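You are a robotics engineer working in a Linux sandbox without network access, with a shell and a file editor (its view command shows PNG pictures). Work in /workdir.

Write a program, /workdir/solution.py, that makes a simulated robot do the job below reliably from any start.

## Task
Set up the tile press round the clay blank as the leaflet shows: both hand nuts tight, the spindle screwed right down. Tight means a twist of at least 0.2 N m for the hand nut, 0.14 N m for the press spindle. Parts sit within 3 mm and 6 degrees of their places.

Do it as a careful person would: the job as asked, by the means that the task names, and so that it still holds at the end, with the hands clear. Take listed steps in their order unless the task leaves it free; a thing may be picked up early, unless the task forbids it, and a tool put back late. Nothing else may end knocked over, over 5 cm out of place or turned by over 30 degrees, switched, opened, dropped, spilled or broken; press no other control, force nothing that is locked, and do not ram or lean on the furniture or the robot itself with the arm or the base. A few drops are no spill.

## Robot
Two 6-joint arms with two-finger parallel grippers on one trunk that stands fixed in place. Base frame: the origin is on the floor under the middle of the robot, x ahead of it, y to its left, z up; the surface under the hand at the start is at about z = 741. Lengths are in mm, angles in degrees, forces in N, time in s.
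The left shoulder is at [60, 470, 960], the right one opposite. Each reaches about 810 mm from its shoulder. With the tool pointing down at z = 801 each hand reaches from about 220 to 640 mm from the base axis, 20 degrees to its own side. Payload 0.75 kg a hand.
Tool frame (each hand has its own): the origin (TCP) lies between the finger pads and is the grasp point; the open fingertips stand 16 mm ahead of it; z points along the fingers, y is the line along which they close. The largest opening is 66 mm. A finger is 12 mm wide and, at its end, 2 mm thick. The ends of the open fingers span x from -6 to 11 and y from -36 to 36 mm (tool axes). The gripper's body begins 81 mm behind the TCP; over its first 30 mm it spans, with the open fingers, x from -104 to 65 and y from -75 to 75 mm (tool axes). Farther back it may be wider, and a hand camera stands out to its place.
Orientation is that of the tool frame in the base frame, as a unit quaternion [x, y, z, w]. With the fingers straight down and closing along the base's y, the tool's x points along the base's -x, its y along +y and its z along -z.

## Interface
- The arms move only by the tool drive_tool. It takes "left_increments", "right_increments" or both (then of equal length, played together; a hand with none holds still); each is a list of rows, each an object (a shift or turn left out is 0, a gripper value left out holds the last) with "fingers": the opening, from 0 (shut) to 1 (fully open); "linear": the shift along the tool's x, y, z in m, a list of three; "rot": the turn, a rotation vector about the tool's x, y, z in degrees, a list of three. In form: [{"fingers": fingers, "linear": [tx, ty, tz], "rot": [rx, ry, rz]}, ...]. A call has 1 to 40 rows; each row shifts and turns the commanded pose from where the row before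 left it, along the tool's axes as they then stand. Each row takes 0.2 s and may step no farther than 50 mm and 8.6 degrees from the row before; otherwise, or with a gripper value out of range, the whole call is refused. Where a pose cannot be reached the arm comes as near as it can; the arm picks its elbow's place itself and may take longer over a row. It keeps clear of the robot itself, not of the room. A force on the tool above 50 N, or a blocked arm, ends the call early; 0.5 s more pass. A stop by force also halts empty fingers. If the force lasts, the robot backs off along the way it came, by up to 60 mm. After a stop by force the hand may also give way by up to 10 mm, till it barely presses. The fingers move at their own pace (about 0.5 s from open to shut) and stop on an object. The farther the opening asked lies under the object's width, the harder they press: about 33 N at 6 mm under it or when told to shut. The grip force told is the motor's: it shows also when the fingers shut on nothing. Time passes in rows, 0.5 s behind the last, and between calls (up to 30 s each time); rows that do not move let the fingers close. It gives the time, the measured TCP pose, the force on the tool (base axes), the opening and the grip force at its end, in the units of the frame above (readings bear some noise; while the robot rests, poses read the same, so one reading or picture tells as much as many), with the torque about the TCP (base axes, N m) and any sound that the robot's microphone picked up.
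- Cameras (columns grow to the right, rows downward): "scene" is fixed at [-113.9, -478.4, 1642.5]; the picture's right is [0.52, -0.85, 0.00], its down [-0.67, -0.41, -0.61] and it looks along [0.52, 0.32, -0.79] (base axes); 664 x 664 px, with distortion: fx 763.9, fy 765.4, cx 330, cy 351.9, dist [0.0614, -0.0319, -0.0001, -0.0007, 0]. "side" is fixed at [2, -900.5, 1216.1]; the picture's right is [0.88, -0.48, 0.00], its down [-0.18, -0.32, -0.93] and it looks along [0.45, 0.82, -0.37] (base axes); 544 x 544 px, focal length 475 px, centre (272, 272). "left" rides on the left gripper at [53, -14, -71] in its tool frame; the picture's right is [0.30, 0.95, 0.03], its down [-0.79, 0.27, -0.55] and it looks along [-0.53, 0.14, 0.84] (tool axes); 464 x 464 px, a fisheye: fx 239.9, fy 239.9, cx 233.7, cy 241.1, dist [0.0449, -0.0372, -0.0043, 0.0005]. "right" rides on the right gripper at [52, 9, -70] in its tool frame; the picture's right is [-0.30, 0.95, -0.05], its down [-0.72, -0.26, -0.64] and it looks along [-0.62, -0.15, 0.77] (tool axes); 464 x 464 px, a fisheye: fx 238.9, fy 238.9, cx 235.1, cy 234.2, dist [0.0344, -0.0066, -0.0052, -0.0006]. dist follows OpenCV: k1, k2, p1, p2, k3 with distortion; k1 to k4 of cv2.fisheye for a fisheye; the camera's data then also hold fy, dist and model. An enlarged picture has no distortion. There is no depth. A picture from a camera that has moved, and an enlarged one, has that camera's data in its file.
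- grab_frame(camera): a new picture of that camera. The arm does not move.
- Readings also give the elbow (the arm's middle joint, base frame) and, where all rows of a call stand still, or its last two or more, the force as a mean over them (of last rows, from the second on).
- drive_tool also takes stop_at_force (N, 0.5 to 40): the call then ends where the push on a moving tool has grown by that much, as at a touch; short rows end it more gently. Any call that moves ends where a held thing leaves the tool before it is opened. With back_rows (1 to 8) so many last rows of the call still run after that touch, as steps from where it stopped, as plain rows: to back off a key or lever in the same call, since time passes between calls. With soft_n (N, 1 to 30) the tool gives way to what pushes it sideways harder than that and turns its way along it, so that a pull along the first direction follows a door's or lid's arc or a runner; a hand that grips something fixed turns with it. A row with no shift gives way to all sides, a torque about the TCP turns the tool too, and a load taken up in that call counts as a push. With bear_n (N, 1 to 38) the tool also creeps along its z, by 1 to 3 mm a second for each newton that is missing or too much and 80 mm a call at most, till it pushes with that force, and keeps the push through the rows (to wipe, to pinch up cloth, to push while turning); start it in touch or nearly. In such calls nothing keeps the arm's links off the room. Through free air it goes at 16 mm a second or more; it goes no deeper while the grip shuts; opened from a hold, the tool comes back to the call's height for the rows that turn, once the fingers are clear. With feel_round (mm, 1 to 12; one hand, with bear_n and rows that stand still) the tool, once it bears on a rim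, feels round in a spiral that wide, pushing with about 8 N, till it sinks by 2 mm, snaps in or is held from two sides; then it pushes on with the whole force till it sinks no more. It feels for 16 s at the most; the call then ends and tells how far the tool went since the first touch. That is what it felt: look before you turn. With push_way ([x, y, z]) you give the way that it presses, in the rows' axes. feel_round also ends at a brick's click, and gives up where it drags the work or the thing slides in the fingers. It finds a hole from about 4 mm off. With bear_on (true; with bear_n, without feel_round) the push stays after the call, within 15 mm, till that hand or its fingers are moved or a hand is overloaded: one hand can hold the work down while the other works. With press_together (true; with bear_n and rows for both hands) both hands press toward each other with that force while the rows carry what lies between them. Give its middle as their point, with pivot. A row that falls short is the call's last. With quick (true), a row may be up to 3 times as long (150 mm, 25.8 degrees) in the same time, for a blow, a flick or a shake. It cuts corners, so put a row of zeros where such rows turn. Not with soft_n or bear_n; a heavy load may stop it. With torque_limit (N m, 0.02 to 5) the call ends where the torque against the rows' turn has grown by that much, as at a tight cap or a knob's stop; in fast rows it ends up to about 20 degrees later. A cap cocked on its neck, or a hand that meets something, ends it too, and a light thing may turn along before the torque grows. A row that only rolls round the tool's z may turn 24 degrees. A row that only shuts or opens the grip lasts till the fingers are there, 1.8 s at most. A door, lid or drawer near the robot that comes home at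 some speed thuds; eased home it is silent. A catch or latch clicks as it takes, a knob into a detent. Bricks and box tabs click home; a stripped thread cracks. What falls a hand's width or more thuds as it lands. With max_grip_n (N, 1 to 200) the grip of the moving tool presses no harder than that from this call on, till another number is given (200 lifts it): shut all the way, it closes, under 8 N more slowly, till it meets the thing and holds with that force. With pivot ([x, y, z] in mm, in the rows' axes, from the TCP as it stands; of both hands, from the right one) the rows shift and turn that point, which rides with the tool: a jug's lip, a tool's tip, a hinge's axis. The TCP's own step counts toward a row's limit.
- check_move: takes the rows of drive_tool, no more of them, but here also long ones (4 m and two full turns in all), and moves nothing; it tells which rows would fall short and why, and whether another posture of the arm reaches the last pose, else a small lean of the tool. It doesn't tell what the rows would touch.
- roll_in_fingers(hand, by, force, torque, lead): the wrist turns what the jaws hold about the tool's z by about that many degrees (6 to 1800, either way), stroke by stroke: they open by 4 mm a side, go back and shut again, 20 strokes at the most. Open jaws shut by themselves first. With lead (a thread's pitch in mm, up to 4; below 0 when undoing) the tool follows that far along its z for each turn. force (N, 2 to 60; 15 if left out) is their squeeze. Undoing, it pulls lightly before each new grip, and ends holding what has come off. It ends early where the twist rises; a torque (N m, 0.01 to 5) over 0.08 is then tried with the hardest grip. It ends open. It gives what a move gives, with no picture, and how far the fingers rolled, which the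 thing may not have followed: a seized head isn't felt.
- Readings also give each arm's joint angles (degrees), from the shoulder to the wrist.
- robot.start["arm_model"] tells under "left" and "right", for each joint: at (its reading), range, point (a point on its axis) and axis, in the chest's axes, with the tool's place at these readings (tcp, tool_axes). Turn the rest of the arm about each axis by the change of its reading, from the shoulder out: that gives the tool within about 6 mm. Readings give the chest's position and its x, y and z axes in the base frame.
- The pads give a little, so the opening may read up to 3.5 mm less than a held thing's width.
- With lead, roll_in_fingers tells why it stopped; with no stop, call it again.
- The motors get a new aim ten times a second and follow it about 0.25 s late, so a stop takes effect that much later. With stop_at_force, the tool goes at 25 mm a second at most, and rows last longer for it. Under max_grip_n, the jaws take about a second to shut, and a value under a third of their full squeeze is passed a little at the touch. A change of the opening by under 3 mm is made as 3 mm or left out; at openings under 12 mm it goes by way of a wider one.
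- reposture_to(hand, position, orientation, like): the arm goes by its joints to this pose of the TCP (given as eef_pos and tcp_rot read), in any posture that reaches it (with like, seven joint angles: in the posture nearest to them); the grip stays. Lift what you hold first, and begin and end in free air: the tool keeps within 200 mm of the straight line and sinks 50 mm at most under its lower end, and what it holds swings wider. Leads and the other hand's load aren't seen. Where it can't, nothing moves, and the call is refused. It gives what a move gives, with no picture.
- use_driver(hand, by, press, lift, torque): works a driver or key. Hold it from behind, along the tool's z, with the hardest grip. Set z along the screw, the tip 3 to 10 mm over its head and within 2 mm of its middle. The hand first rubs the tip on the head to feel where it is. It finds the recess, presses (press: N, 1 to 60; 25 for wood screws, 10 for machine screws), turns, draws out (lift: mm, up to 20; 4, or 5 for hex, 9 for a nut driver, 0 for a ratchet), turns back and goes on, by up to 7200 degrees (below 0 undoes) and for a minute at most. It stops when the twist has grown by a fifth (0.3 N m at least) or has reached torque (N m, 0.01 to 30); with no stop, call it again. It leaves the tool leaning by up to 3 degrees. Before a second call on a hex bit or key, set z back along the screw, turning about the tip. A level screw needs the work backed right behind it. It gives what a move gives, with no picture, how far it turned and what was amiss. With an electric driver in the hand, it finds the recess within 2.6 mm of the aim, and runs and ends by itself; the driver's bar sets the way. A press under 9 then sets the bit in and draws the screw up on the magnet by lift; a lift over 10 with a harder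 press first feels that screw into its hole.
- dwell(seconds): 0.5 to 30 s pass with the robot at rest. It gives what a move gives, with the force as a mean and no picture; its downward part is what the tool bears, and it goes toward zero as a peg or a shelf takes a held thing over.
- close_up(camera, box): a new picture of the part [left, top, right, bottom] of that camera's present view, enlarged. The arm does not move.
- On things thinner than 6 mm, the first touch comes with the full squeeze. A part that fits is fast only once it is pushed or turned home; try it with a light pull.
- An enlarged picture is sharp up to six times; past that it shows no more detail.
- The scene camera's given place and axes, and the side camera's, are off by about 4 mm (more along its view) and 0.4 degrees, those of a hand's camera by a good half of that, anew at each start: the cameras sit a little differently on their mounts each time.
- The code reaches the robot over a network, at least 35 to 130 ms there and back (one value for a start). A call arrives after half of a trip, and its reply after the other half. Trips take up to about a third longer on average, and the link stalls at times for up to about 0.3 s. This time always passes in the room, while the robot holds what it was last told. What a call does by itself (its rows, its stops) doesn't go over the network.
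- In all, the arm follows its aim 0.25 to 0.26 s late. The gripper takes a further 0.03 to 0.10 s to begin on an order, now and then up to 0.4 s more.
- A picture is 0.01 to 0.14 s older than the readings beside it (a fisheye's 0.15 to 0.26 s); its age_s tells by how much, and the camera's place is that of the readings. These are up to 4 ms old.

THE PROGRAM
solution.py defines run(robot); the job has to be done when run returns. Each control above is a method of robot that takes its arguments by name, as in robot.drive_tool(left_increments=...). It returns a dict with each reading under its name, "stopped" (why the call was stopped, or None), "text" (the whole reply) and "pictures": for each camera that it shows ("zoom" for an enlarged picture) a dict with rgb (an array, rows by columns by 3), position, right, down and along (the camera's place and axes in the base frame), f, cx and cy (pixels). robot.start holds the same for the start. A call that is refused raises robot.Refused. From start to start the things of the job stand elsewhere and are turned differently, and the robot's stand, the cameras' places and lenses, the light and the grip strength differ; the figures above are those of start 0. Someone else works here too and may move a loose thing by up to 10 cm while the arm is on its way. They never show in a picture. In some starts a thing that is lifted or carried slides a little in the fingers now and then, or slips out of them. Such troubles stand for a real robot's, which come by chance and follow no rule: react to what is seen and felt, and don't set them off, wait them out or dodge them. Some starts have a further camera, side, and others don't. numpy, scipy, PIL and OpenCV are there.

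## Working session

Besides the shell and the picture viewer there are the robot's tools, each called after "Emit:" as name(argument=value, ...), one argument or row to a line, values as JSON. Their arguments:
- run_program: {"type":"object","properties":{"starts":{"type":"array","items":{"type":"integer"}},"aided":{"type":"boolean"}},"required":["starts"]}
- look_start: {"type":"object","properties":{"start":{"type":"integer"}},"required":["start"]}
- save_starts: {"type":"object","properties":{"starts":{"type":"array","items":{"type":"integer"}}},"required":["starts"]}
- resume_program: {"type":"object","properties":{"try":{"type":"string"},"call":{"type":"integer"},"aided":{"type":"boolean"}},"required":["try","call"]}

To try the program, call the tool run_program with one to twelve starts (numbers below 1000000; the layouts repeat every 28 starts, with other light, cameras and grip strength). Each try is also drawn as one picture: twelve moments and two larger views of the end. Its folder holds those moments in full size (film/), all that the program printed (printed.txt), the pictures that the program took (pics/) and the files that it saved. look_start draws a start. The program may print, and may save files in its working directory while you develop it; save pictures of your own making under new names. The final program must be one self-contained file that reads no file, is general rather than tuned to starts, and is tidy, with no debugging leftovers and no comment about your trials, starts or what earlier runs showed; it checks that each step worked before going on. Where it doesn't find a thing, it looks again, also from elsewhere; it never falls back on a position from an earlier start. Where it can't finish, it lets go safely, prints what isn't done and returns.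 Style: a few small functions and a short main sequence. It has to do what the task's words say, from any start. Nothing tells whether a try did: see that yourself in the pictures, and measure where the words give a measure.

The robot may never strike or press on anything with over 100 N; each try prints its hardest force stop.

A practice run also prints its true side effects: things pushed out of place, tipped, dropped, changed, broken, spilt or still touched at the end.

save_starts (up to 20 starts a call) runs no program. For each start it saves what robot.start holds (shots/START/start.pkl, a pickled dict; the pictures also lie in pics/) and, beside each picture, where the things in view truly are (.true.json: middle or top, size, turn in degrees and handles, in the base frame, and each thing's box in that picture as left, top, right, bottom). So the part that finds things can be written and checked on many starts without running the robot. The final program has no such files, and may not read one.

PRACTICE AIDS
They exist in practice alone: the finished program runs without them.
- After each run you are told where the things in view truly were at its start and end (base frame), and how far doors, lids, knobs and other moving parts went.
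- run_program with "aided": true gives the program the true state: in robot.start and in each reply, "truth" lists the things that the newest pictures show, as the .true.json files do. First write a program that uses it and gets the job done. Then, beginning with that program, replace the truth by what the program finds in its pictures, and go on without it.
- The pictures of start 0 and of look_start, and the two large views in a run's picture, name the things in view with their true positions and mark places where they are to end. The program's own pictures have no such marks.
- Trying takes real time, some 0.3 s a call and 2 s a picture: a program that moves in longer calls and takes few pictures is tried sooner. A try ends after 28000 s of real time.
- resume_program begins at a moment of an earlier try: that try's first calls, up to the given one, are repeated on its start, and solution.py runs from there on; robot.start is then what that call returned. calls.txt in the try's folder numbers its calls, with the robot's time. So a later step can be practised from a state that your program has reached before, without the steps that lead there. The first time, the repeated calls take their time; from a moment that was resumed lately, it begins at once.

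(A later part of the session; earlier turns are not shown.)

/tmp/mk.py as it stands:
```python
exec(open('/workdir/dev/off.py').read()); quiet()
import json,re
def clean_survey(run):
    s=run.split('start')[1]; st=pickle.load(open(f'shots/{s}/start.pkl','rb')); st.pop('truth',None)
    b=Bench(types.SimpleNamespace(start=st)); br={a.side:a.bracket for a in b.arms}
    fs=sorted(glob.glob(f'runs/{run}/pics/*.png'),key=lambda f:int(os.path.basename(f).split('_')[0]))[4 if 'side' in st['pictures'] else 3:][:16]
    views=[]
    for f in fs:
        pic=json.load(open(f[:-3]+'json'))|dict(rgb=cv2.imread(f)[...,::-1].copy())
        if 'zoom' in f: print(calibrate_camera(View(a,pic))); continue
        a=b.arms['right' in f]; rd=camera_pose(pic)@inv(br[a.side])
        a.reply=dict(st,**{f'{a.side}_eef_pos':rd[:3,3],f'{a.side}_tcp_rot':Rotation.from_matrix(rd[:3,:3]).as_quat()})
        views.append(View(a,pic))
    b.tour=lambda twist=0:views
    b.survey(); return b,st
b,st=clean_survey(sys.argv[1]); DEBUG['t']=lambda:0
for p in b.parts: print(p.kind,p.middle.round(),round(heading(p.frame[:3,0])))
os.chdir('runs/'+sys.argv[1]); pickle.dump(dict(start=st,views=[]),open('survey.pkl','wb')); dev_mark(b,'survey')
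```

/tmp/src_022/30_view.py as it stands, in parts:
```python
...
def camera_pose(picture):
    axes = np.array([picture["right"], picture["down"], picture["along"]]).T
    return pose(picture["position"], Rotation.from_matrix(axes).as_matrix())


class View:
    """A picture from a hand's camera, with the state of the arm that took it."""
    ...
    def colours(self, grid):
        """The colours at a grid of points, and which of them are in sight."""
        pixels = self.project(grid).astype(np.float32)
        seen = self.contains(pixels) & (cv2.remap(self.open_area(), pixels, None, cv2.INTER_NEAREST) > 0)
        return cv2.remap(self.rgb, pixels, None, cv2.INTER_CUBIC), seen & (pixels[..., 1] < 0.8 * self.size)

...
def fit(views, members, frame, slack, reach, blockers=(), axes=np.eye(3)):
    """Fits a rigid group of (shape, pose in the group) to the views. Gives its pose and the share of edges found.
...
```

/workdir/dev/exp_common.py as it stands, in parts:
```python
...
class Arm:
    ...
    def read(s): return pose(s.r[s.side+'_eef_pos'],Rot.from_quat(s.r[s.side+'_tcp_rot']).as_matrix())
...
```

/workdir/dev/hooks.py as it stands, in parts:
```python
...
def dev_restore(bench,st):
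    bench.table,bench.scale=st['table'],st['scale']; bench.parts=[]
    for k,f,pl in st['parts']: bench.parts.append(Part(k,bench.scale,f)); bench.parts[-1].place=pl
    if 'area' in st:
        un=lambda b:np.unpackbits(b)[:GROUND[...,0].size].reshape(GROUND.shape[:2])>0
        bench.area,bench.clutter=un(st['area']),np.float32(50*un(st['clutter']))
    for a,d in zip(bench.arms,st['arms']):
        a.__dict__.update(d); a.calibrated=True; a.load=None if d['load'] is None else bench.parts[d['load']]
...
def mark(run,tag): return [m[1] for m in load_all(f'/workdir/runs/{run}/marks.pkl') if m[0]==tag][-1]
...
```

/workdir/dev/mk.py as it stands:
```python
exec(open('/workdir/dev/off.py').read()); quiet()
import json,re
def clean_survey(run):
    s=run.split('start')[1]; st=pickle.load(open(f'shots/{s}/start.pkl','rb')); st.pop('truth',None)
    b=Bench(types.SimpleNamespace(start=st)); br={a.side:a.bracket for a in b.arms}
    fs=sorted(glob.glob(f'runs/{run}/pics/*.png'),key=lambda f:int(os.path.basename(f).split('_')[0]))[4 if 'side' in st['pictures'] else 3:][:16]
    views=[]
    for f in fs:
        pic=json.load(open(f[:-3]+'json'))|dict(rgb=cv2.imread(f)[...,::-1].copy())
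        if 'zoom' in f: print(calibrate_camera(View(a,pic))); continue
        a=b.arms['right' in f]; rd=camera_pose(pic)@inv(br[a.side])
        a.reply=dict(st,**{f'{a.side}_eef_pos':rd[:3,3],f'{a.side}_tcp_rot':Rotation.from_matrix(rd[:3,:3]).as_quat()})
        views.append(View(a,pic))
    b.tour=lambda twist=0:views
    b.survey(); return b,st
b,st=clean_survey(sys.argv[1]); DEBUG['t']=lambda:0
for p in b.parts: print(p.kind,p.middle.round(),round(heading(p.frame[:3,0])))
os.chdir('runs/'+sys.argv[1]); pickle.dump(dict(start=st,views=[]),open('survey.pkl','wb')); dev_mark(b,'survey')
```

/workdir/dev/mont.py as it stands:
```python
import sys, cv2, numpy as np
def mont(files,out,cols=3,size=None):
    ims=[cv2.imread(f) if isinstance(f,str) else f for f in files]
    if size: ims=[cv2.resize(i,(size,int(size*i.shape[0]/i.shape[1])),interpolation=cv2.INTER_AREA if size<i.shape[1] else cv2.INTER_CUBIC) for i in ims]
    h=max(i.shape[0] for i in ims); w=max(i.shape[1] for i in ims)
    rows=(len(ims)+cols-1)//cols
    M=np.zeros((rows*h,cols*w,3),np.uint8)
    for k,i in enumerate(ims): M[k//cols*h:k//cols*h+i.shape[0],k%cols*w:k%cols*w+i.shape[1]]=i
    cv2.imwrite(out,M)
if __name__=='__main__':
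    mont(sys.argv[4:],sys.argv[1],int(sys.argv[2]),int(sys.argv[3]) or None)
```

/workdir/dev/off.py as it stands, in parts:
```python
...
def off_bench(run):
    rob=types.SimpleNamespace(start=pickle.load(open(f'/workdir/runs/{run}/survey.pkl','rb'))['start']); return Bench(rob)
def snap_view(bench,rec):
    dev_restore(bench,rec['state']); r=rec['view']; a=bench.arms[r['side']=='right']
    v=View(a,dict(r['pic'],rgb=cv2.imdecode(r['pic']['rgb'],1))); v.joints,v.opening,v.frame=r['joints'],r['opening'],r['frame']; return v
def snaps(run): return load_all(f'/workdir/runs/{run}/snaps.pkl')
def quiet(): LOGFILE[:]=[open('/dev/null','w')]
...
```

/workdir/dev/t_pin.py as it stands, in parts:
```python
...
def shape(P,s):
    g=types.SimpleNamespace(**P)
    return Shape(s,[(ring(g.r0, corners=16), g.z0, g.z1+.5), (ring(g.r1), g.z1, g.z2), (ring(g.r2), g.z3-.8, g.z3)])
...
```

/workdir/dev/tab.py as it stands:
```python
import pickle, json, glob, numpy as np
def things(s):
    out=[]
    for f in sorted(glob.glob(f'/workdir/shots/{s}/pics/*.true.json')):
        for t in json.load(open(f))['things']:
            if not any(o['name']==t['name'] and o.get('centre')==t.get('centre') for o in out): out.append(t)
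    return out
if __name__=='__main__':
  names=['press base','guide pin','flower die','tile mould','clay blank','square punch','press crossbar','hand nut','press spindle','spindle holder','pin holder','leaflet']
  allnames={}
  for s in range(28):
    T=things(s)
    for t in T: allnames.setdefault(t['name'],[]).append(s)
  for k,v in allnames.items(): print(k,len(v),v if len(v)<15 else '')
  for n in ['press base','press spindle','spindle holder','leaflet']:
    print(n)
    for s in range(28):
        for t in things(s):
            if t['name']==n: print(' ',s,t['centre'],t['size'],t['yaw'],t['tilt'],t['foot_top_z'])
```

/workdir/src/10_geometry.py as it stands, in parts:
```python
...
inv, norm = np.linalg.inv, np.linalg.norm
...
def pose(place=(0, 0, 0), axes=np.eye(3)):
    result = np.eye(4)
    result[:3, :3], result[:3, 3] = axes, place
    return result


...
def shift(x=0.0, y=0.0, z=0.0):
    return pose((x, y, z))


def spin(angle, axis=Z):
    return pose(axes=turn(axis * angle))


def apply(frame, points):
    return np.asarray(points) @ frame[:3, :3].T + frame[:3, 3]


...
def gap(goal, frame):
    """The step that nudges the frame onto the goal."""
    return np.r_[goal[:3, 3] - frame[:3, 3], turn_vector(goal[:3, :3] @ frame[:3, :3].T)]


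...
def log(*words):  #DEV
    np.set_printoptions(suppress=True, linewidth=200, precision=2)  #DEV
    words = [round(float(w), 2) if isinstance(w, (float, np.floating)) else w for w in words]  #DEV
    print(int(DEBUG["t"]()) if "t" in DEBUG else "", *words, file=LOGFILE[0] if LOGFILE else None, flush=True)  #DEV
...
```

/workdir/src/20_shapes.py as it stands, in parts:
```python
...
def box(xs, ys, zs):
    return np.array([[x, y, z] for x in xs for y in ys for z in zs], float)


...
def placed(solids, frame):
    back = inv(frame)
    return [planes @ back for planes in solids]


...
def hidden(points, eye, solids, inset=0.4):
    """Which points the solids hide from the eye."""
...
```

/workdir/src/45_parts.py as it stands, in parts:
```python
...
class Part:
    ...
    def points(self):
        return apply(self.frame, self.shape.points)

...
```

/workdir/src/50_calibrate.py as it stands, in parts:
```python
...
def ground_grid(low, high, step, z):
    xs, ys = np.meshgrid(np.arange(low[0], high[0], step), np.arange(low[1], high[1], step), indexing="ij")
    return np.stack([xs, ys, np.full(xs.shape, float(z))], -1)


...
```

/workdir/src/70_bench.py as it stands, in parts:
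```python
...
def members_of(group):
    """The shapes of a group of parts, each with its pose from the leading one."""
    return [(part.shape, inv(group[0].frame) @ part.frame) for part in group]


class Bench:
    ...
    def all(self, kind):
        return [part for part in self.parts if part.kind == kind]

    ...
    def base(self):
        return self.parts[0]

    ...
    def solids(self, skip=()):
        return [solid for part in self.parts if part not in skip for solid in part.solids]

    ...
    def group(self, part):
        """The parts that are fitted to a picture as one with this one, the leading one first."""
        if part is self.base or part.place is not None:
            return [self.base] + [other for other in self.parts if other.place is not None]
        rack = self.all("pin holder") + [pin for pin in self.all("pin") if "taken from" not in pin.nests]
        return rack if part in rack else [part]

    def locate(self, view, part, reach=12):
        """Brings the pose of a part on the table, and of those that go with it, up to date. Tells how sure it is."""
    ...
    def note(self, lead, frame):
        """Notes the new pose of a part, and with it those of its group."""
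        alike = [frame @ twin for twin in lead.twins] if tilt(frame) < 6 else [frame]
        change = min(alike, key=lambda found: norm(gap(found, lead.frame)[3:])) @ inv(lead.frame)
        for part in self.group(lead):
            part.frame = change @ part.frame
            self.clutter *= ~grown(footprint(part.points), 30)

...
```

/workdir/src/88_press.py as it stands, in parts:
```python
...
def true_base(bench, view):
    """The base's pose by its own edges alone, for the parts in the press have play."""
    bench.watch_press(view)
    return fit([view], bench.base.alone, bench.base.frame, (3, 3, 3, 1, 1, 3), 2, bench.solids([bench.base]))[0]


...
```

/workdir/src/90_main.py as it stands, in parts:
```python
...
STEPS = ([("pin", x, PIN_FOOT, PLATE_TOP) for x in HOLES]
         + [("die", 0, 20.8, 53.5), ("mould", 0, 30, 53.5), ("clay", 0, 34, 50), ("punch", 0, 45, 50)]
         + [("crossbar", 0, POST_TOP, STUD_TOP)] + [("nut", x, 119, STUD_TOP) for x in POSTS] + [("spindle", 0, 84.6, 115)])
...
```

```bash
cd /workdir; cat > /tmp/tc.py <<'E'
exec(open('/workdir/dev/off.py').read()); quiet()
T={'047':{167:(-2,0),169:(-1,-1),176:(-1,-1),175:(0,-2),174:(2,-1),165:(0,1)},'044':{152:(0,-1),153:(0,1),154:(1,0),155:(0,-1),156:(2,0),157:(2,-1),158:(1,0),159:(1,0),160:(-1,0)},
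'053':{195:(0,0),202:(1,0),205:(-1,0),206:(-1,1),207:(0,0),208:(2,-1),209:(0,1),210:(-1,-1),211:(0,-1)}}
def meas(b,v):
    p=b.all('clay')[0]; m=b.all('mould')[0]; bf=true_base(b,v)
    f,s=fit([v],p.alone,p.frame,(2,2,3,2,2,10),3,b.solids([p])); o1=gap(f,p.frame)[:2]
    m.frame,sm=fit([v],m.alone,bf@m.place,(2,2,.3,.3,.3,2),2,b.solids([m]))
    f,s2=fit([v],p.alone,bf@p.place,(4,4,.3,.3,.3,4),3.5,b.solids([p]))
    return o1.round(1),gap(f,bf@p.place)[:2].round(1),round(s2,2),'mould',gap(m.frame,bf@m.place)[:2].round(1),'eye',(v.eye-p.middle)[:2].round()
if len(sys.argv)<2:
  for pre in T:
    for s,t in T[pre].items():
      run=f'{pre}_start{s}'; b=off_bench(run)
      rec=[r for r in snaps(run) if r['tag']=='mounted' and any(k=='clay' and pl is not None for k,f,pl in r['state']['parts'])][0]
      print(s,t,*meas(b,snap_view(b,rec)),flush=True)
else:
    import json
    run='059_start227'; b=off_bench(run); br=b.arms[1].bracket; st=b.robot.start; dev_restore(b,mark(run,'survey')); a=b.arms[1]
    b.base.frame=shift(367,-193,b.table)@spin(42)
    for kind,x,z,_ in STEPS[:5]:
        p=next(p for p in b.all(kind) if p.place is None); p.nests['taken from']=p.frame; p.place=pose(b.scale*(X*x+Z*z)); p.frame=b.base.frame@p.place
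    b.parts=[p for p in b.parts if p.place is not None or p.kind in('base','pin holder')]
    f=f'runs/{run}/pics/480_right.png'; pic=json.load(open(f[:-3]+'json'))|dict(rgb=cv2.imread(f)[...,::-1].copy()); rd=camera_pose(pic)@inv(br)
    a.reply=dict(st,right_eef_pos=rd[:3,3],right_tcp_rot=Rotation.from_matrix(rd[:3,:3]).as_quat(),right_opening=53); v=View(a,pic)
    print(b.locate(v,b.base),b.locate(v,b.base)); print(227,(4,-1),*meas(b,v))
    ims=[cv2.resize(cv2.imread(g)[60:320,102:362],(600,600),interpolation=cv2.INTER_CUBIC) for g in (f,'runs/059_start225/pics/247_left.png')]; cv2.imwrite('/tmp/m.png',np.hstack(ims))
E
(python /tmp/tc.py > /tmp/p0 2>&1 & (python dev/mk.py 059_start227 >/dev/null; python /tmp/tc.py 1) > /tmp/p1 2>&1; wait); cat /tmp/p0 /tmp/p1
```

```text
167 (-2, 0) [ 0.1 -0.1] [-0.   0.3] 0.71 mould [ 0.2 -0.9] eye [ -4. -53.]
169 (-1, -1) [ 0.6 -0.7] [ 0.4 -0.1] 0.72 mould [-0.1 -0.3] eye [-43.  36.]
176 (-1, -1) [-0.7  0.9] [-0.4  0.6] 0.85 mould [ 0.2 -0.8] eye [-21.  16.]
175 (0, -2) [-1.   0.4] [-1.  -0.3] 0.76 mould [ 0.1 -0.9] eye [-13.  46.]
174 (2, -1) [0.5 1. ] [-0.3 -0.1] 0.77 mould [ 0.9 -0.6] eye [-2. 24.]
165 (0, 1) [ 0.3 -0.4] [-0.2 -0.1] 0.83 mould [-0.3  2.2] eye [18. -4.]
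152 (0, -1) [-1.  -1.3] [-1.  -1.3] 0.76 mould [0.7 0.1] eye [-24. -24.]
153 (0, 1) [ 0.1 -0.8] [ 0.8 -0.8] 0.84 mould [-0.1  0.6] eye [ 11. -25.]
154 (1, 0) [0.6 0.3] [ 0.5 -0.5] 0.77 mould [ 0.5 -1.5] eye [  9. -28.]
155 (0, -1) [ 0.2 -0.3] [ 1.2 -1. ] 0.6 mould [ 0.5 -0.5] eye [  1. -32.]
156 (2, 0) [-0.4  0.7] [-0.3 -0.6] 0.63 mould [1.1 0.7] eye [ 21. -21.]
157 (2, -1) [-0.3  0.8] [-0.1  0.1] 0.78 mould [ 1.  -0.8] eye [-19.  43.]
158 (1, 0) [-0.2  0.2] [-0.4  0.9] 0.77 mould [-0.4 -0.2] eye [-31.  39.]
159 (1, 0) [-0.   0.1] [0.1 0.5] 0.86 mould [-0.4 -0.6] eye [-15. -31.]
160 (-1, 0) [-0.1 -0.2] [-0.3  0.3] 0.67 mould [-0.9  0.1] eye [-24.  11.]
195 (0, 0) [-0.7 -0.3] [-0.7 -0.3] 0.79 mould [ 0.7 -1.7] eye [-10. -45.]
202 (1, 0) [ 0.1 -0.3] [-0.   0.5] 0.76 mould [1.1 0.1] eye [ 7. 26.]
205 (-1, 0) [-0.3 -1.4] [-0.3  0.6] 0.75 mould [ 0.3 -0.3] eye [ -7. -37.]
206 (-1, 1) [-1.5  0.4] [-1.4  1.2] 0.79 mould [0.6 0.7] eye [-4. 30.]
207 (0, 0) [0.5 0.6] [-0.5  0.8] 0.7 mould [ 0.9 -0. ] eye [12. 32.]
208 (2, -1) [ 0.5 -0.6] [-0.9  0.2] 0.54 mould [1.3 0.4] eye [22. 37.]
209 (0, 1) [-0.2  0.4] [-0.4  0.2] 0.66 mould [0.3 0.3] eye [ 11. -21.]
210 (-1, -1) [-0.9  0.9] [-0.  -0.7] 0.65 mould [-0. -1.] eye [  9. -43.]
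211 (0, -1) [-0.5 -0.3] [-0.2 -0.6] 0.77 mould [ 0.7 -0.8] eye [21.  5.]
0.352703416936308 0.352703416936308
227 (4, -1) [ 0.9 -1. ] [ 2.  -0.9] 0.17 mould [ 0.5 -0.5] eye [-35. -33.]
```

View /tmp/m.png

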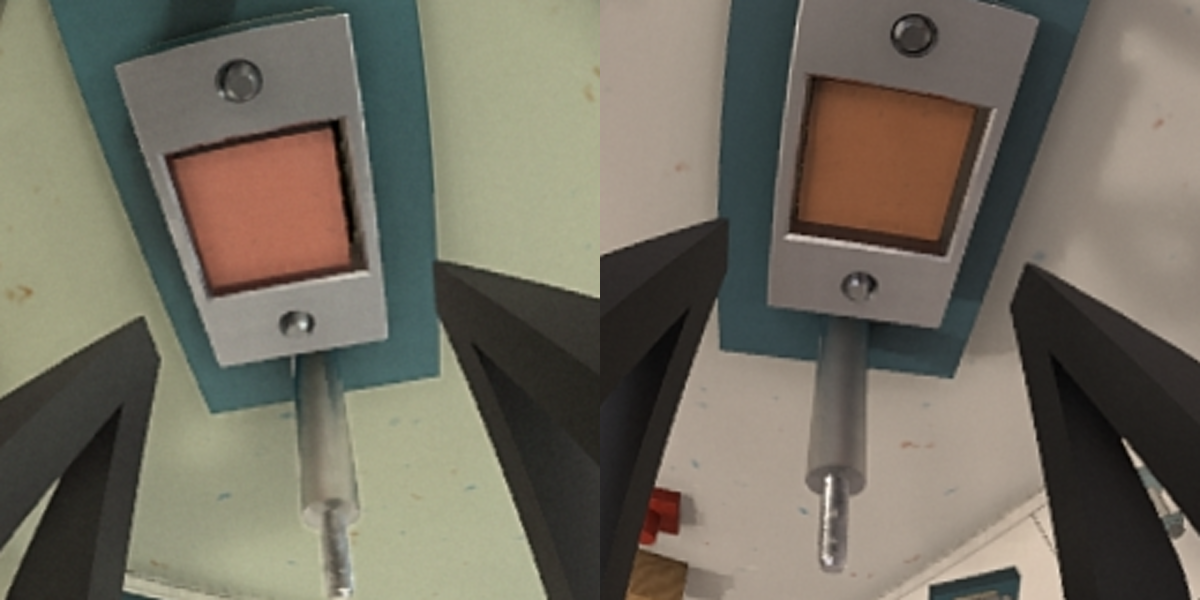

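```bash
cd /workdir; python - <<'E'
s=open('/tmp/tc.py').read()
a=s.index('def meas'); b=s.index('if len(sys.argv)')
s=s[:a]+'''IMS=[]
def meas(b,v):
    p=b.all('clay')[0]; m=b.all('mould')[0]; bf=true_base(b,v); place=bf@p.place
    local=ground_grid((-28,-28),(28,28),0.25,p.shape.points[:,2].max()); grid=apply(place,local)
    rgb,seen=v.colours(grid); inside=abs(local[...,:2]).max(2)<p.shape.points[:,0].max()
    red=rgb[...,0]-np.float32(rgb[...,1:]).mean(2); red=np.tanh(6*(red/np.median(red[inside&seen])-0.6))
    hid=hidden(grid.reshape(-1,3),v.eye,m.solids,0).reshape(red.shape); out=[]
    for w in (seen,seen&~hid):
        match=cv2.matchTemplate(np.float32(red*w),np.float32(inside[20:-20,20:-20]),cv2.TM_CCORR)
        out.append((place[:2,:2]@np.subtract(np.unravel_index(match.argmax(),match.shape),20)*0.25).round(1))
    im=np.uint8(np.clip(rgb[...,::-1]*(120/rgb.mean()),0,255)).copy(); im[inside^(cv2.erode(np.uint8(inside),np.ones((3,3)))>0)]=(0,255,0); IMS.append(im)
    return *out,'size',((red>0).sum(0)[80:140].mean()/4/p.scale).round(1),((red>0).sum(1)[80:140].mean()/4/p.scale).round(1),'basefit',gap(bf,b.base.frame).round(1)
'''+s[b:]
s=s.replace("else:\n    import json","  cv2.imwrite('/tmp/m2.png',np.vstack([np.hstack(IMS[i:i+6]) for i in range(0,24,6)]))\nelse:\n    import json")
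s=s.replace("print(b.locate(v,b.base),b.locate(v,b.base))","b.note(b.base,max((fit([v],members_of(b.group(b.base)),shift(*d)@b.base.frame,(10,10,5,1,1,10),4) for d in box((-3,0,3),(-3,0,3),(-4,0,4))),key=lambda r:r[1])[0]); print(b.scale,b.table,b.locate(v,b.base),b.base.frame[:3,3])")
open('/tmp/tc.py','w').write(s)
E
(python /tmp/tc.py > /tmp/p0 2>&1 & python /tmp/tc.py 1 > /tmp/p1 2>&1; wait); cat /tmp/p0 /tmp/p1; grep -h " OFF " runs/04[4-9]*/log.txt runs/05[23]*/log.txt | sed 's/[][]/ /g' | awk '{printf "%s:%.1f ",$1,sqrt($4*$4+$5*$5)}'
```

```text
167 (-2, 0) [-0.3  0.7] [-0.3  0.7] size 42.6 41.7 basefit [ 0.2  0.6 -0.   0.2 -0.   0. ]
169 (-1, -1) [ 1.1 -1.7] [ 1.4 -2.1] size 42.7 41.5 basefit [ 0.   0.1 -0.   0.  -0.   0. ]
176 (-1, -1) [-0.4 -0.8] [-1.3 -1.3] size 41.0 42.1 basefit [-0.1  0.2  0.1 -0.3 -0.1 -0.1]
175 (0, -2) [ 0.  -1.7] [ 0.  -1.7] size 42.0 41.1 basefit [-0.1  0.8  0.3 -0.2 -0.   0. ]
174 (2, -1) [ 1.  -1.5] [ 1.6 -2. ] size 41.3 42.1 basefit [-0.4  0.2 -0.2  0.1  0.1  0. ]
165 (0, 1) [-0.3  1.2] [0.9 2.5] size 42.0 40.6 basefit [ 0.3 -0.2  0.1  0.2  0.  -0. ]
152 (0, -1) [ 0.2 -1.1] [ 2.1 -2.7] size 39.8 41.3 basefit [ 0.  -0.1 -0.1 -0.  -0.   0. ]
153 (0, 1) [-0.3  1. ] [-0.3  1. ] size 41.7 41.9 basefit [ 0.  -0.1 -0.1  0.1 -0.1 -0.1]
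154 (1, 0) [ 0.8 -0.7] [ 0.8 -0.7] size 42.6 42.1 basefit [-0.   0.7  1.1  0.   0.   0.2]
155 (0, -1) [ 0.4 -2. ] [ 0.4 -2. ] size 41.9 40.0 basefit [-0.4  0.4  0.5 -0.5 -0.3 -0.2]
156 (2, 0) [0.9 1.2] [0.9 1.2] size 41.9 41.9 basefit [-1.1 -0.8 -0.1  0.2  0.1 -0.9]
157 (2, -1) [ 1.3 -0.2] [ 2.8 -0. ] size 41.0 41.7 basefit [-0.1  0.1 -0.2 -0.   0.  -0. ]
158 (1, 0) [-0.2  0.5] [-0.3  0.9] size 41.8 41.4 basefit [ 0.   0.   0.6 -0.1  0.   0. ]
159 (1, 0) [-0.3 -0.4] [-0.3 -0.4] size 42.2 42.1 basefit [ 0.3  0.1  0.5 -0.4 -0.   0.1]
160 (-1, 0) [-0.7  0.8] [-0.7  0.8] size 42.3 41.4 basefit [ 0.2 -0.2  0.3  0.2  0.   0.1]
195 (0, 0) [ 0.1 -0.3] [ 2.2 -1.2] size 42.0 40.4 basefit [ 0.3  0.3  0.8 -0.1 -0.1  0.1]
202 (1, 0) [1.4 0.1] [ 2.3 -0.8] size 42.2 41.5 basefit [-0.4 -0.2  0.2  0.1 -0.1  0.1]
205 (-1, 0) [-1.2  0. ] [-1.6  0.3] size 41.9 41.9 basefit [ 0.4  1.1 -0.3 -0.3  0.3  0.2]
206 (-1, 1) [-0.7  0.9] [-1.4  1.6] size 41.9 40.2 basefit [-0.2 -0.5 -0.   0.2 -0.2  0.1]
207 (0, 0) [ 1.6 -0.3] [ 2.2 -0.8] size 41.6 41.8 basefit [-0.3 -0.1  0.1  0.1 -0.1  0. ]
208 (2, -1) [ 1.6 -1.4] [ 2.1 -1.6] size 41.7 42.3 basefit [-0.4 -0.2 -0.2 -0.1  0.1 -0.1]
209 (0, 1) [ 0.  -0.2] [ 0.  -0.2] size 41.6 41.1 basefit [-0.  -0.1 -0.1  0.1 -0.   0. ]
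210 (-1, -1) [-0.8 -1. ] [-0.8 -1. ] size 42.0 39.9 basefit [ 0.1  0.5  0.2 -0.3 -0.1  0.1]
211 (0, -1) [-0.2 -0.7] [-0.2 -0.7] size 41.9 40.3 basefit [-0.1  0.4  0.3 -0.4  0.1  0.1]
0.9513600000000001 735.6725314767255 0.3378685990180841 [ 370.05 -195.62  731.44]
227 (4, -1) [ 7.1 -0.4] [ 7.1 -0.4] size 35.1 37.6 basefit [-0.7 -0.5 -1.3 -0.   0.3  0. ]
599:0.0 610:0.2 626:0.2 352:0.9 469:0.8 631:0.4 590:0.7 596:0.4 612:0.5 694:0.1 490:1.6 508:1.2 555:1.1 916:1.6 940:1.8 962:1.5 441:2.6 471:1.1 682:2.0 705:0.7 669:1.7 693:0.7 568:2.1 588:0.6 451:1.7 481:2.2 504:1.3 633:2.0 654:1.3 517:1.4 534:0.0 421:1.1 458:0.6 388:1.0 428:0.6 579:2.0 602:0.3 660:1.1 876:0.7 394:2.3 418:1.6 439:1.1 674:0.4 367:2.6 380:1.5 448:0.9 652:1.0 454:1.1 613:0.3 602:1.5 621:1.1 438:1.5 453:0.7 682:1.8 704:0.7 506:3.6 524:1.9 545:0.7 772:1.7 796:0.8 469:2.8 490:0.2 548:0.9 867:0.3 452:1.6 481:2.3 502:1.5 550:0.5 
```

View /tmp/m2.png

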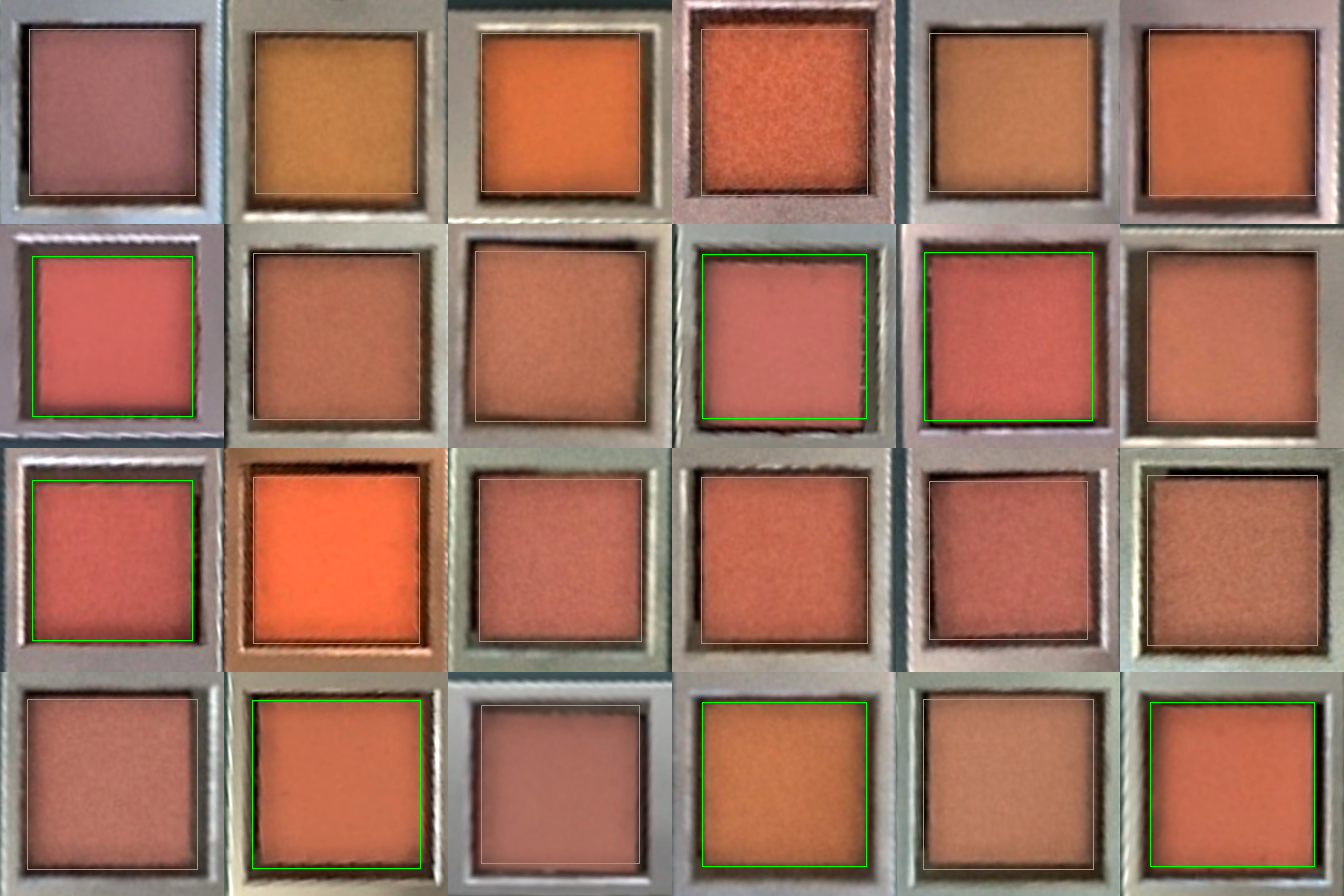

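```bash
cd /workdir; ls runs/059_start227/pics/*.png | sed 's/.*pics.//' | sort -n | head -24 | tr '\n' ' '; rm runs/059_start227/marks.pkl; (cat dev/mk.py; echo "print(b.table,b.scale,[a.trim for a in b.arms],np.median(abs(DEBUG['miss'])))") > /tmp/mk2.py; python /tmp/mk2.py 059_start227; cat src/50_calibrate.py; sed -n '/def outline/,$p' src/30_view.py
```

```text
000_left.png 000_right.png 000_scene.png 000_side.png 005_left.png 006_zoom.png 009_left.png 013_left.png 017_left.png 020_left.png 024_left.png 028_left.png 033_right.png 034_zoom.png 037_right.png 041_right.png 045_right.png 048_right.png 052_right.png 056_right.png 063_left.png 066_left.png 073_right.png 076_right.png True
True
base [ 557. -118.  795.] 84
crossbar [346. -20. 745.] 169
punch [ 377. -145.  748.] -9
mould [526.  64. 742.] 100
pin holder [292.  66. 744.] 90
clay [444. 157. 739.] 9
spindle holder [ 539. -289.  755.] 46
die [530. 297. 740.] 130
nut [ 375. -308.  743.] 44
nut [ 294. -272.  743.] 39
spindle [ 461. -322.  750.] 134
pin [292.  47. 760.] 90
pin [292.  85. 760.] 90
735.6725314767255 0.9513600000000001 [array([ 0.37,  0.08,  0.05, -0.58, -0.08, -1.51, -0.03,  0.83,  0.67,  0.04, -0.16, -0.02]), array([-0.9 ,  0.02, -0.17,  2.78, -0.29, -3.61,  0.03, -0.83, -0.67,  0.11,  0.05, -0.06])] 0.5856763106788836


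# ---------------------------------------------------------------- calibration

NOMINAL_TABLE = 741.0
FINGERTIPS = box((0, 10), (-40, 40), (-10, 20))
FINGER_EDGES = [((-0.43, -0.16, 16.07), (-22.46, 5.91, -46.05)), ((-0.43, -0.16, 16.07), (9.23, 0, 16.67)),
                ((9.23, 0, 16.67), (23.57, 8.07, -58.96)), ((8.94, 1.78, 16.76), (15.84, 15.89, -16.5))]


class OpenFingers:
    """The edges of the open fingers, to be fitted like a shape."""

    def __init__(self, opening):
        self.solids = []
        self.edges = np.vstack([edge_samples(*((np.array(ends) + Y * opening / 2) * [1, side, 1]), Z, Z)
                                for ends in FINGER_EDGES for side in (1, -1)])

    def visible(self, frame, eye, blockers):
        return apply(frame, self.edges[:, :3]), self.edges[:, 3:6] @ frame[:3, :3].T, self.edges[:, 13]


def calibrate_camera(view):
    """Finds where the camera truly sits on its hand, from the fingers in its picture."""
    fingers, shifts = OpenFingers(view.opening), box(np.arange(-7, 7.1, 0.7), np.arange(-7, 7.1, 0.7), range(-10, 11))
    rough = slide([view], fingers, [view.tool], shifts @ view.tool[:3, :3].T)
    found, score = fit([view], [(fingers, np.eye(4))], rough, [2, 2, 2, 0.02, 0.02, 0.02], 1.5)
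    if score > 0.4:
        view.arm.bracket = pose(gap(inv(found) @ view.frame, view.arm.mount)[:3]) @ view.arm.bracket
    return score > 0.4


def ground_grid(low, high, step, z):
    xs, ys = np.meshgrid(np.arange(low[0], high[0], step), np.arange(low[1], high[1], step), indexing="ij")
    return np.stack([xs, ys, np.full(xs.shape, float(z))], -1)


def landmarks(view):
    """Distinct spots on the table: where they seem to lie, their rays in the camera's axes and their looks."""
    low = np.maximum(view.eye[:2] - 380, (180, -520))
    grid = ground_grid(low, np.minimum(view.eye[:2] + 380, (900, 700)), 1, NOMINAL_TABLE + 8)
    rgb, seen = view.colours(grid)
    grey = np.log(rgb.mean(2, dtype=np.float32) + 20)
    grey = np.clip(150 + 190 * np.arcsinh(4 * (grey - cv2.blur(grey, (71, 71)))) / 3, 0, 255).astype(np.uint8)
    seen = cv2.erode((seen & (unit(view.eye - grid)[..., 2] > 0.6)).astype(np.uint8), np.ones((13, 13)))
    spots, looks = cv2.SIFT_create(1200, contrastThreshold=0.025).detectAndCompute(grey, seen)
    places = at_height(np.reshape([spot.pt[::-1] for spot in spots], (-1, 2)) + low - 0.25, grid[0, 0, 2])
    return places, unit(places - view.eye) @ view.frame[:3, :3], np.array([spot.angle for spot in spots]), looks


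def shared_rays(first, second):
    """The rays of the landmarks that two views share."""
    (places, rays, angles, looks), (other_places, other_rays, other_angles, other_looks) = first, second
    if min(len(places), len(other_places)) < 8:
        return np.zeros((0, 6))
    unlike = cdist(looks, other_looks)
    unlike[(cdist(places, other_places) > 120) | (np.cos(np.radians(angles[:, None] - other_angles)) < 0.9)] = 999
    ranked = np.sort(unlike, 1)
    mine = np.flatnonzero((ranked[:, 0] < 0.85 * ranked[:, 1]) & (ranked[:, 0] < 330))
    theirs = unlike.argmin(1)[mine]
    if len(mine) < 8:
        return np.zeros((0, 6))
    agree = cv2.estimateAffine2D(places[mine, :2], other_places[theirs, :2], ransacReprojThreshold=7)[1].ravel() > 0
    return np.c_[rays[mine], other_rays[theirs]][agree & (agree.sum() >= 7)]


def ray_meetings(frames, pairs, rays):
    """By how much each pair of rays misses 300 mm from the cameras, and where they come nearest."""
    eyes = frames[pairs, :3, 3]
    a, b = (np.einsum("nij,nj->ni", frames[pairs[:, k], :3, :3], rays[:, 3 * k:3 * k + 3]) for k in (0, 1))
    normal, baseline = np.cross(a, b), eyes[:, 1] - eyes[:, 0]
    depth = (np.cross(baseline, b) * normal).sum(1) / (normal ** 2).sum(1)
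    return 300 * (baseline * normal).sum(1) / norm(np.cross(baseline, unit(a + b)), axis=1), eyes[:, 0] + a * depth[:, None]


def calibrate_arms(arms, views):
    """Trims the joints' offsets till the views agree. Gives the table's rough height."""
    for view in views:
        view.frame = view.arm.tool(view.joints) @ view.arm.mount
    marks = [landmarks(view) for view in views]
    shared = {(i, j): shared_rays(marks[i], marks[j]) for i in range(len(views)) for j in range(i)
              if norm(views[i].eye - views[j].eye) > 40}
    pairs, rays = np.array([pair for pair in shared for _ in shared[pair]]), np.vstack(list(shared.values()))
    if len(rays) < 60:
        raise Trouble("the cameras show too little to calibrate the arms by")

    def frames(trims):
        for arm, trim in zip(arms, trims.reshape(2, -1)):
            arm.trim = trim
        return np.array([view.arm.tool(view.joints) @ view.arm.mount for view in views])

    trims, stiffness = np.zeros(24), np.diag(1 / np.tile([2] * 6 + [2] * 3 + [0.25] * 3, 2) ** 2)
    for scale in (20, 10, 6, 4, 2, 1.5, 1, 1, 1):
        miss, places = ray_meetings(frames(trims), pairs, rays)
        rates = np.array([ray_meetings(frames(trims + step), pairs, rays)[0] - miss for step in np.eye(24) / 1e3]) * 1e3
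        weighted = rates * 0.25 / (scale ** 2 + miss ** 2)
        trims = trims - np.linalg.solve(weighted @ rates.T + stiffness, weighted @ miss + stiffness @ trims)
    for view, frame in zip(views, frames(trims)):
        view.frame = frame
    DEBUG.update(miss=miss, pairs=pairs)  #DEV
    levels = NOMINAL_TABLE + np.arange(-16, 16.1, 0.5)
    return levels[np.exp(-((places[abs(miss) < 1.5, 2:] - levels) / 2.5) ** 2).sum(0).argmax()]
    def outline(self, shape, frame, blockers):
        """Visible edge points of a shape: places, pixels, normals in the picture and weights."""
        points, ways, weights = shape.visible(frame, self.eye, [*blockers, *self.fingers()])
        pixels = self.project(points)
        normals = unit(self.project(points + 0.2 * ways) - pixels)[:, ::-1] * [1, -1]
        keep = self.contains(pixels)
        return points[keep], pixels[keep], normals[keep], weights[keep]


def edge_offsets(view, pixels, normals, reach):
    """For each outline point the way to the likeliest edge along its normal, and that edge's clearness."""
    blur = 1.0 if reach < 8 else 1.6
    steps = np.arange(-np.ceil(reach) - 1, np.ceil(reach) + 2)
    profile = view.contrast(pixels[:, None] + steps[:, None] * normals[:, None], normals, blur)
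    before, middle, after = profile[:, :-2], profile[:, 1:-1], profile[:, 2:]
    clear = np.where((middle >= before) & (middle > after), middle ** 2 / (middle ** 2 + 6), 0)
    best = np.arange(len(pixels)), np.argmax(clear * np.exp(-1.5 * (steps[1:-1] / reach) ** 2), 1)
    peak = 0.5 * (after - before)[best] / np.maximum((2 * middle - before - after)[best], 1e-6)
    return steps[1:-1][best[1]] + np.clip(peak, -0.5, 0.5), clear[best]


def edge_equations(view, shape, frame, blockers, pivot, reach):
    """Normal equations for the nudge about the pivot that lays the shape on the picture's edges."""
    points, pixels, normals, weights = view.outline(shape, frame, blockers)
    if len(points) < 8:
        return np.zeros((6, 6)), np.zeros(6), np.zeros(2)
    offsets, clear = edge_offsets(view, pixels, normals, reach)
    rates = np.stack([((view.project(points + 0.1 * way) - pixels) * normals).sum(1) * 10 for way in (X, Y, Z)], 1)
    rates = np.c_[rates, np.radians(np.cross(points - pivot, rates))]
    trust = weights * clear / (1 + (offsets / (0.35 * reach)) ** 2) ** 2
    weighted = rates.T * trust / (0.5 * reach) ** 2
    return weighted @ rates, weighted @ offsets, np.array([(weights * clear * (abs(offsets) < 2)).sum(), weights.sum()])


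def fit(views, members, frame, slack, reach, blockers=(), axes=np.eye(3)):
    """Fits a rigid group of (shape, pose in the group) to the views. Gives its pose and the share of edges found.
    Slack tells how far it may shift along and turn about the axes, reach how far off its edges are sought."""
    basis = np.kron(np.eye(2), axes)
    start, stiffness = frame, basis / np.square(slack, dtype=float) @ basis.T
    widest = np.clip(reach * views[0].pixels_per_mm(frame[:3, 3]), 4, 40)
    for band in np.r_[np.geomspace(widest, 3, 2 + int(1.5 * np.log(widest))), 3]:
        solids = [placed(shape.solids, frame @ local) for shape, local in members]
        terms = [edge_equations(view, shape, frame @ local, sum(solids[:i] + solids[i + 1:], list(blockers)),
                                frame[:3, 3], band) for view in views for i, (shape, local) in enumerate(members)]
        matrix, vector, (found, total) = (sum(term) for term in zip(*terms))
        frame = nudged(frame, np.linalg.solve(matrix + stiffness, vector + stiffness @ gap(start, frame)))
    return frame, found / (total + 10)


def best_of(fits, lead):
    """The first of these fits, unless another one's score leads by so much."""
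    best = max(fits, key=lambda found: found[1])
    return best if best[1] > fits[0][1] + lead else fits[0]


def edges_met(view, shape, frame, shifts, blockers):
    """For each shift of the shape, the share of its outline that lies on edges of the picture."""
    points, _, normals, weights = (values[::len(values) // 120 + 1] for values in view.outline(shape, frame, blockers))
    if len(points) < 8:
        return np.zeros(len(shifts))
    contrast = view.contrast(view.project(points[:, None] + shifts), normals, 1.6)
    return weights @ (contrast ** 2 / (contrast ** 2 + 20)) / (weights.sum() + 10)


def slide(views, shape, frames, shifts, blockers=()):
    """Of these poses, each tried with all these shifts, the one at which the shape meets the most edges."""
    scores = np.array([sum(edges_met(view, shape, frame, shifts, blockers) for view in views) for frame in frames])
    k, i = np.unravel_index(scores.argmax(), scores.shape)
    return pose(shifts[i]) @ frames[k]
```

```bash
cd /workdir; cmp solution.py old/final_059.py && echo same; sed -i 's/box((-3,0,3),(-3,0,3),(-4,0,4))/box(range(-20,21,5),range(-20,21,5),[0])/' /tmp/tc.py; python /tmp/tc.py 1
```

```text
same
0.9513600000000001 735.6725314767255 0.5397240389610279 [ 385.36 -190.33  735.32]
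227 (4, -1) [ 2.7 -1.2] [ 2.9 -1.3] size 42.3 42.0 basefit [-0.   0.2  0.2 -0.  -0.1  0.1]
```

Emit:
save_starts(
  starts=[227],
)

```text
shots/227: start.pkl, pics/000_scene.true.json, pics/000_right.true.json, pics/000_left.true.json, pics/000_side.true.json
```

```bash
cd /workdir; python - <<'E'
s=open('/tmp/tc.py').read()
a=s.index('def meas'); b=s.index('if len(sys.argv)')
s=s[:a]+'''def meas(b,v):
    p=b.all('clay')[0]; place=true_base(b,v)@p.place; out=[]
    grid = apply(place, ground_grid((-32, -32), (32, 32), 0.25, 10.8 * p.scale))
    rgb, seen = v.colours(grid)
    covered = hidden(grid.reshape(-1, 3), v.eye, placed(p.shape.solids, place), 0).reshape(seen.shape)
    for c,thr in ((30.,.5),(30.,.7),(1000.,.6)):
        red = np.log((rgb[..., 0] + c) / (rgb[..., 1] + c)); hi,lo=np.median(red[seen & covered]),np.median(red[seen & ~covered])
        red = np.tanh(6 * ((red-lo)/(hi-lo)-thr)) * seen
        match = cv2.matchTemplate(np.float32(red), np.float32(covered[20:-20, 20:-20]), cv2.TM_CCORR)
        out.append((place[:2, :2] @ np.subtract(np.unravel_index(match.argmax(), match.shape), 20) * 0.25).round(1))
    return out
'''+s[b:]
s=s.replace("  cv2.imwrite('/tmp/m2.png',np.vstack([np.hstack(IMS[i:i+6]) for i in range(0,24,6)]))\n","")
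open('/tmp/tc2.py','w').write(s)
E
(python /tmp/tc2.py > /tmp/q0 2>&1 & python /tmp/tc2.py 1 > /tmp/q1 2>&1; wait); paste -d' ' /tmp/q0 <(sed 's/^[^[]*//; s/\].*/]/; s/^/ | before /' /tmp/p0); cat /tmp/q1; awk '$1>=428 && $1<=462' runs/059_start227/calls.txt | awk '{printf "%s:%s:%s ",$1,$2,substr($4,1,4)}'
```

```text
167 (-2, 0) [-0.3  1.2] [-0.3  1.2] [-0.3  0.7]  | before [-0.3  0.7]
169 (-1, -1) [ 1.2 -2.3] [ 1.7 -2.5] [ 1.2 -1.9]  | before [ 1.1 -1.7]
176 (-1, -1) [-0.7 -0.7] [-0.5 -0.6] [-0.4 -0.8]  | before [-0.4 -0.8]
175 (0, -2) [-0.2 -2.3] [-0.4 -2.3] [-0.2 -1.8]  | before [ 0.  -1.7]
174 (2, -1) [ 0.9 -0.5] [ 0.9 -0.5] [ 1.  -1.5]  | before [ 1.  -1.5]
165 (0, 1) [0.3 1.4] [0.4 1.3] [-0.3  1.2]  | before [-0.3  1.2]
152 (0, -1) [-0. -1.] [-0. -1.] [ 0.2 -1.1]  | before [ 0.2 -1.1]
153 (0, 1) [-0.1  0.3] [0. 0.] [-0.3  1. ]  | before [-0.3  1. ]
154 (1, 0) [ 1.3 -0.9] [ 1.4 -0.6] [ 0.8 -0.7]  | before [ 0.8 -0.7]
155 (0, -1) [ 0.4 -2.6] [ 0.5 -2.8] [ 0.4 -2. ]  | before [ 0.4 -2. ]
156 (2, 0) [0.9 1.2] [0.7 1.3] [0.9 1.2]  | before [0.9 1.2]
157 (2, -1) [ 0.8 -0.4] [ 0.8 -0.7] [ 1.  -0.4]  | before [ 1.3 -0.2]
158 (1, 0) [-0.4  0.4] [-0.4  0.4] [-0.4  0.4]  | before [-0.2  0.5]
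159 (1, 0) [0.7 0.1] [ 0.9 -0. ] [-0.3 -0.4]  | before [-0.3 -0.4]
160 (-1, 0) [-0.9  0.6] [-0.9  0.6] [-0.6  0.5]  | before [-0.7  0.8]
195 (0, 0) [ 0.2 -0.1] [ 0.7 -0.3] [ 0.1 -0.3]  | before [ 0.1 -0.3]
202 (1, 0) [1.  0.7] [1.4 1.1] [1.4 0.1]  | before [1.4 0.1]
205 (-1, 0) [-1.3  0.4] [-1.5  0.5] [-1.2  0. ]  | before [-1.2  0. ]
206 (-1, 1) [-0.8  0.7] [-0.7  0.9] [-0.7  0.9]  | before [-0.7  0.9]
207 (0, 0) [ 1.8 -0.1] [1.4 0.2] [ 1.6 -0.3]  | before [ 1.6 -0.3]
208 (2, -1) [ 1.4 -1.9] [ 1.4 -1.9] [ 1.6 -1.4]  | before [ 1.6 -1.4]
209 (0, 1) [ 0.3 -0.5] [ 0.  -0.5] [ 0.  -0.2]  | before [ 0.  -0.2]
210 (-1, -1) [-0.5 -1.2] [-0.5 -1.2] [-0.8 -1. ]  | before [-0.8 -1. ]
211 (0, -1) [ 0.6 -0.7] [ 0.6 -0.7] [ 0.1 -0.8]  | before [-0.2 -0.7]
0.9513600000000001 735.6725314767255 0.5397240389610279 [ 385.36 -190.33  735.32]
227 (4, -1) [ 3.  -0.8] [ 3.2 -0.6] [ 2.7 -1.2]
428:742.2:driv 429:743.8:driv 430:745.4:driv 431:746.9:driv 432:747.9:driv 433:748.9:driv 434:750.6:driv 435:751.7:dwel 436:751.8:grab 437:753.2:driv 438:758.4:driv 439:759.5:dwel 440:759.5:grab 441:761.2:driv 442:762.3:dwel 443:762.3:grab 444:763.8:driv 445:765.4:driv 446:766.4:dwel 447:766.5:grab 448:767.5:driv 449:769.5:driv 450:773.1:driv 451:774.1:dwel 452:774.2:clos 453:774.5:grab 454:776.5:driv 455:778.1:driv 456:779.7:driv 457:781.2:driv 458:782.8:driv 459:784.4:driv 460:786.9:driv 461:788.0:dwel 462:788.0:grab 
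```

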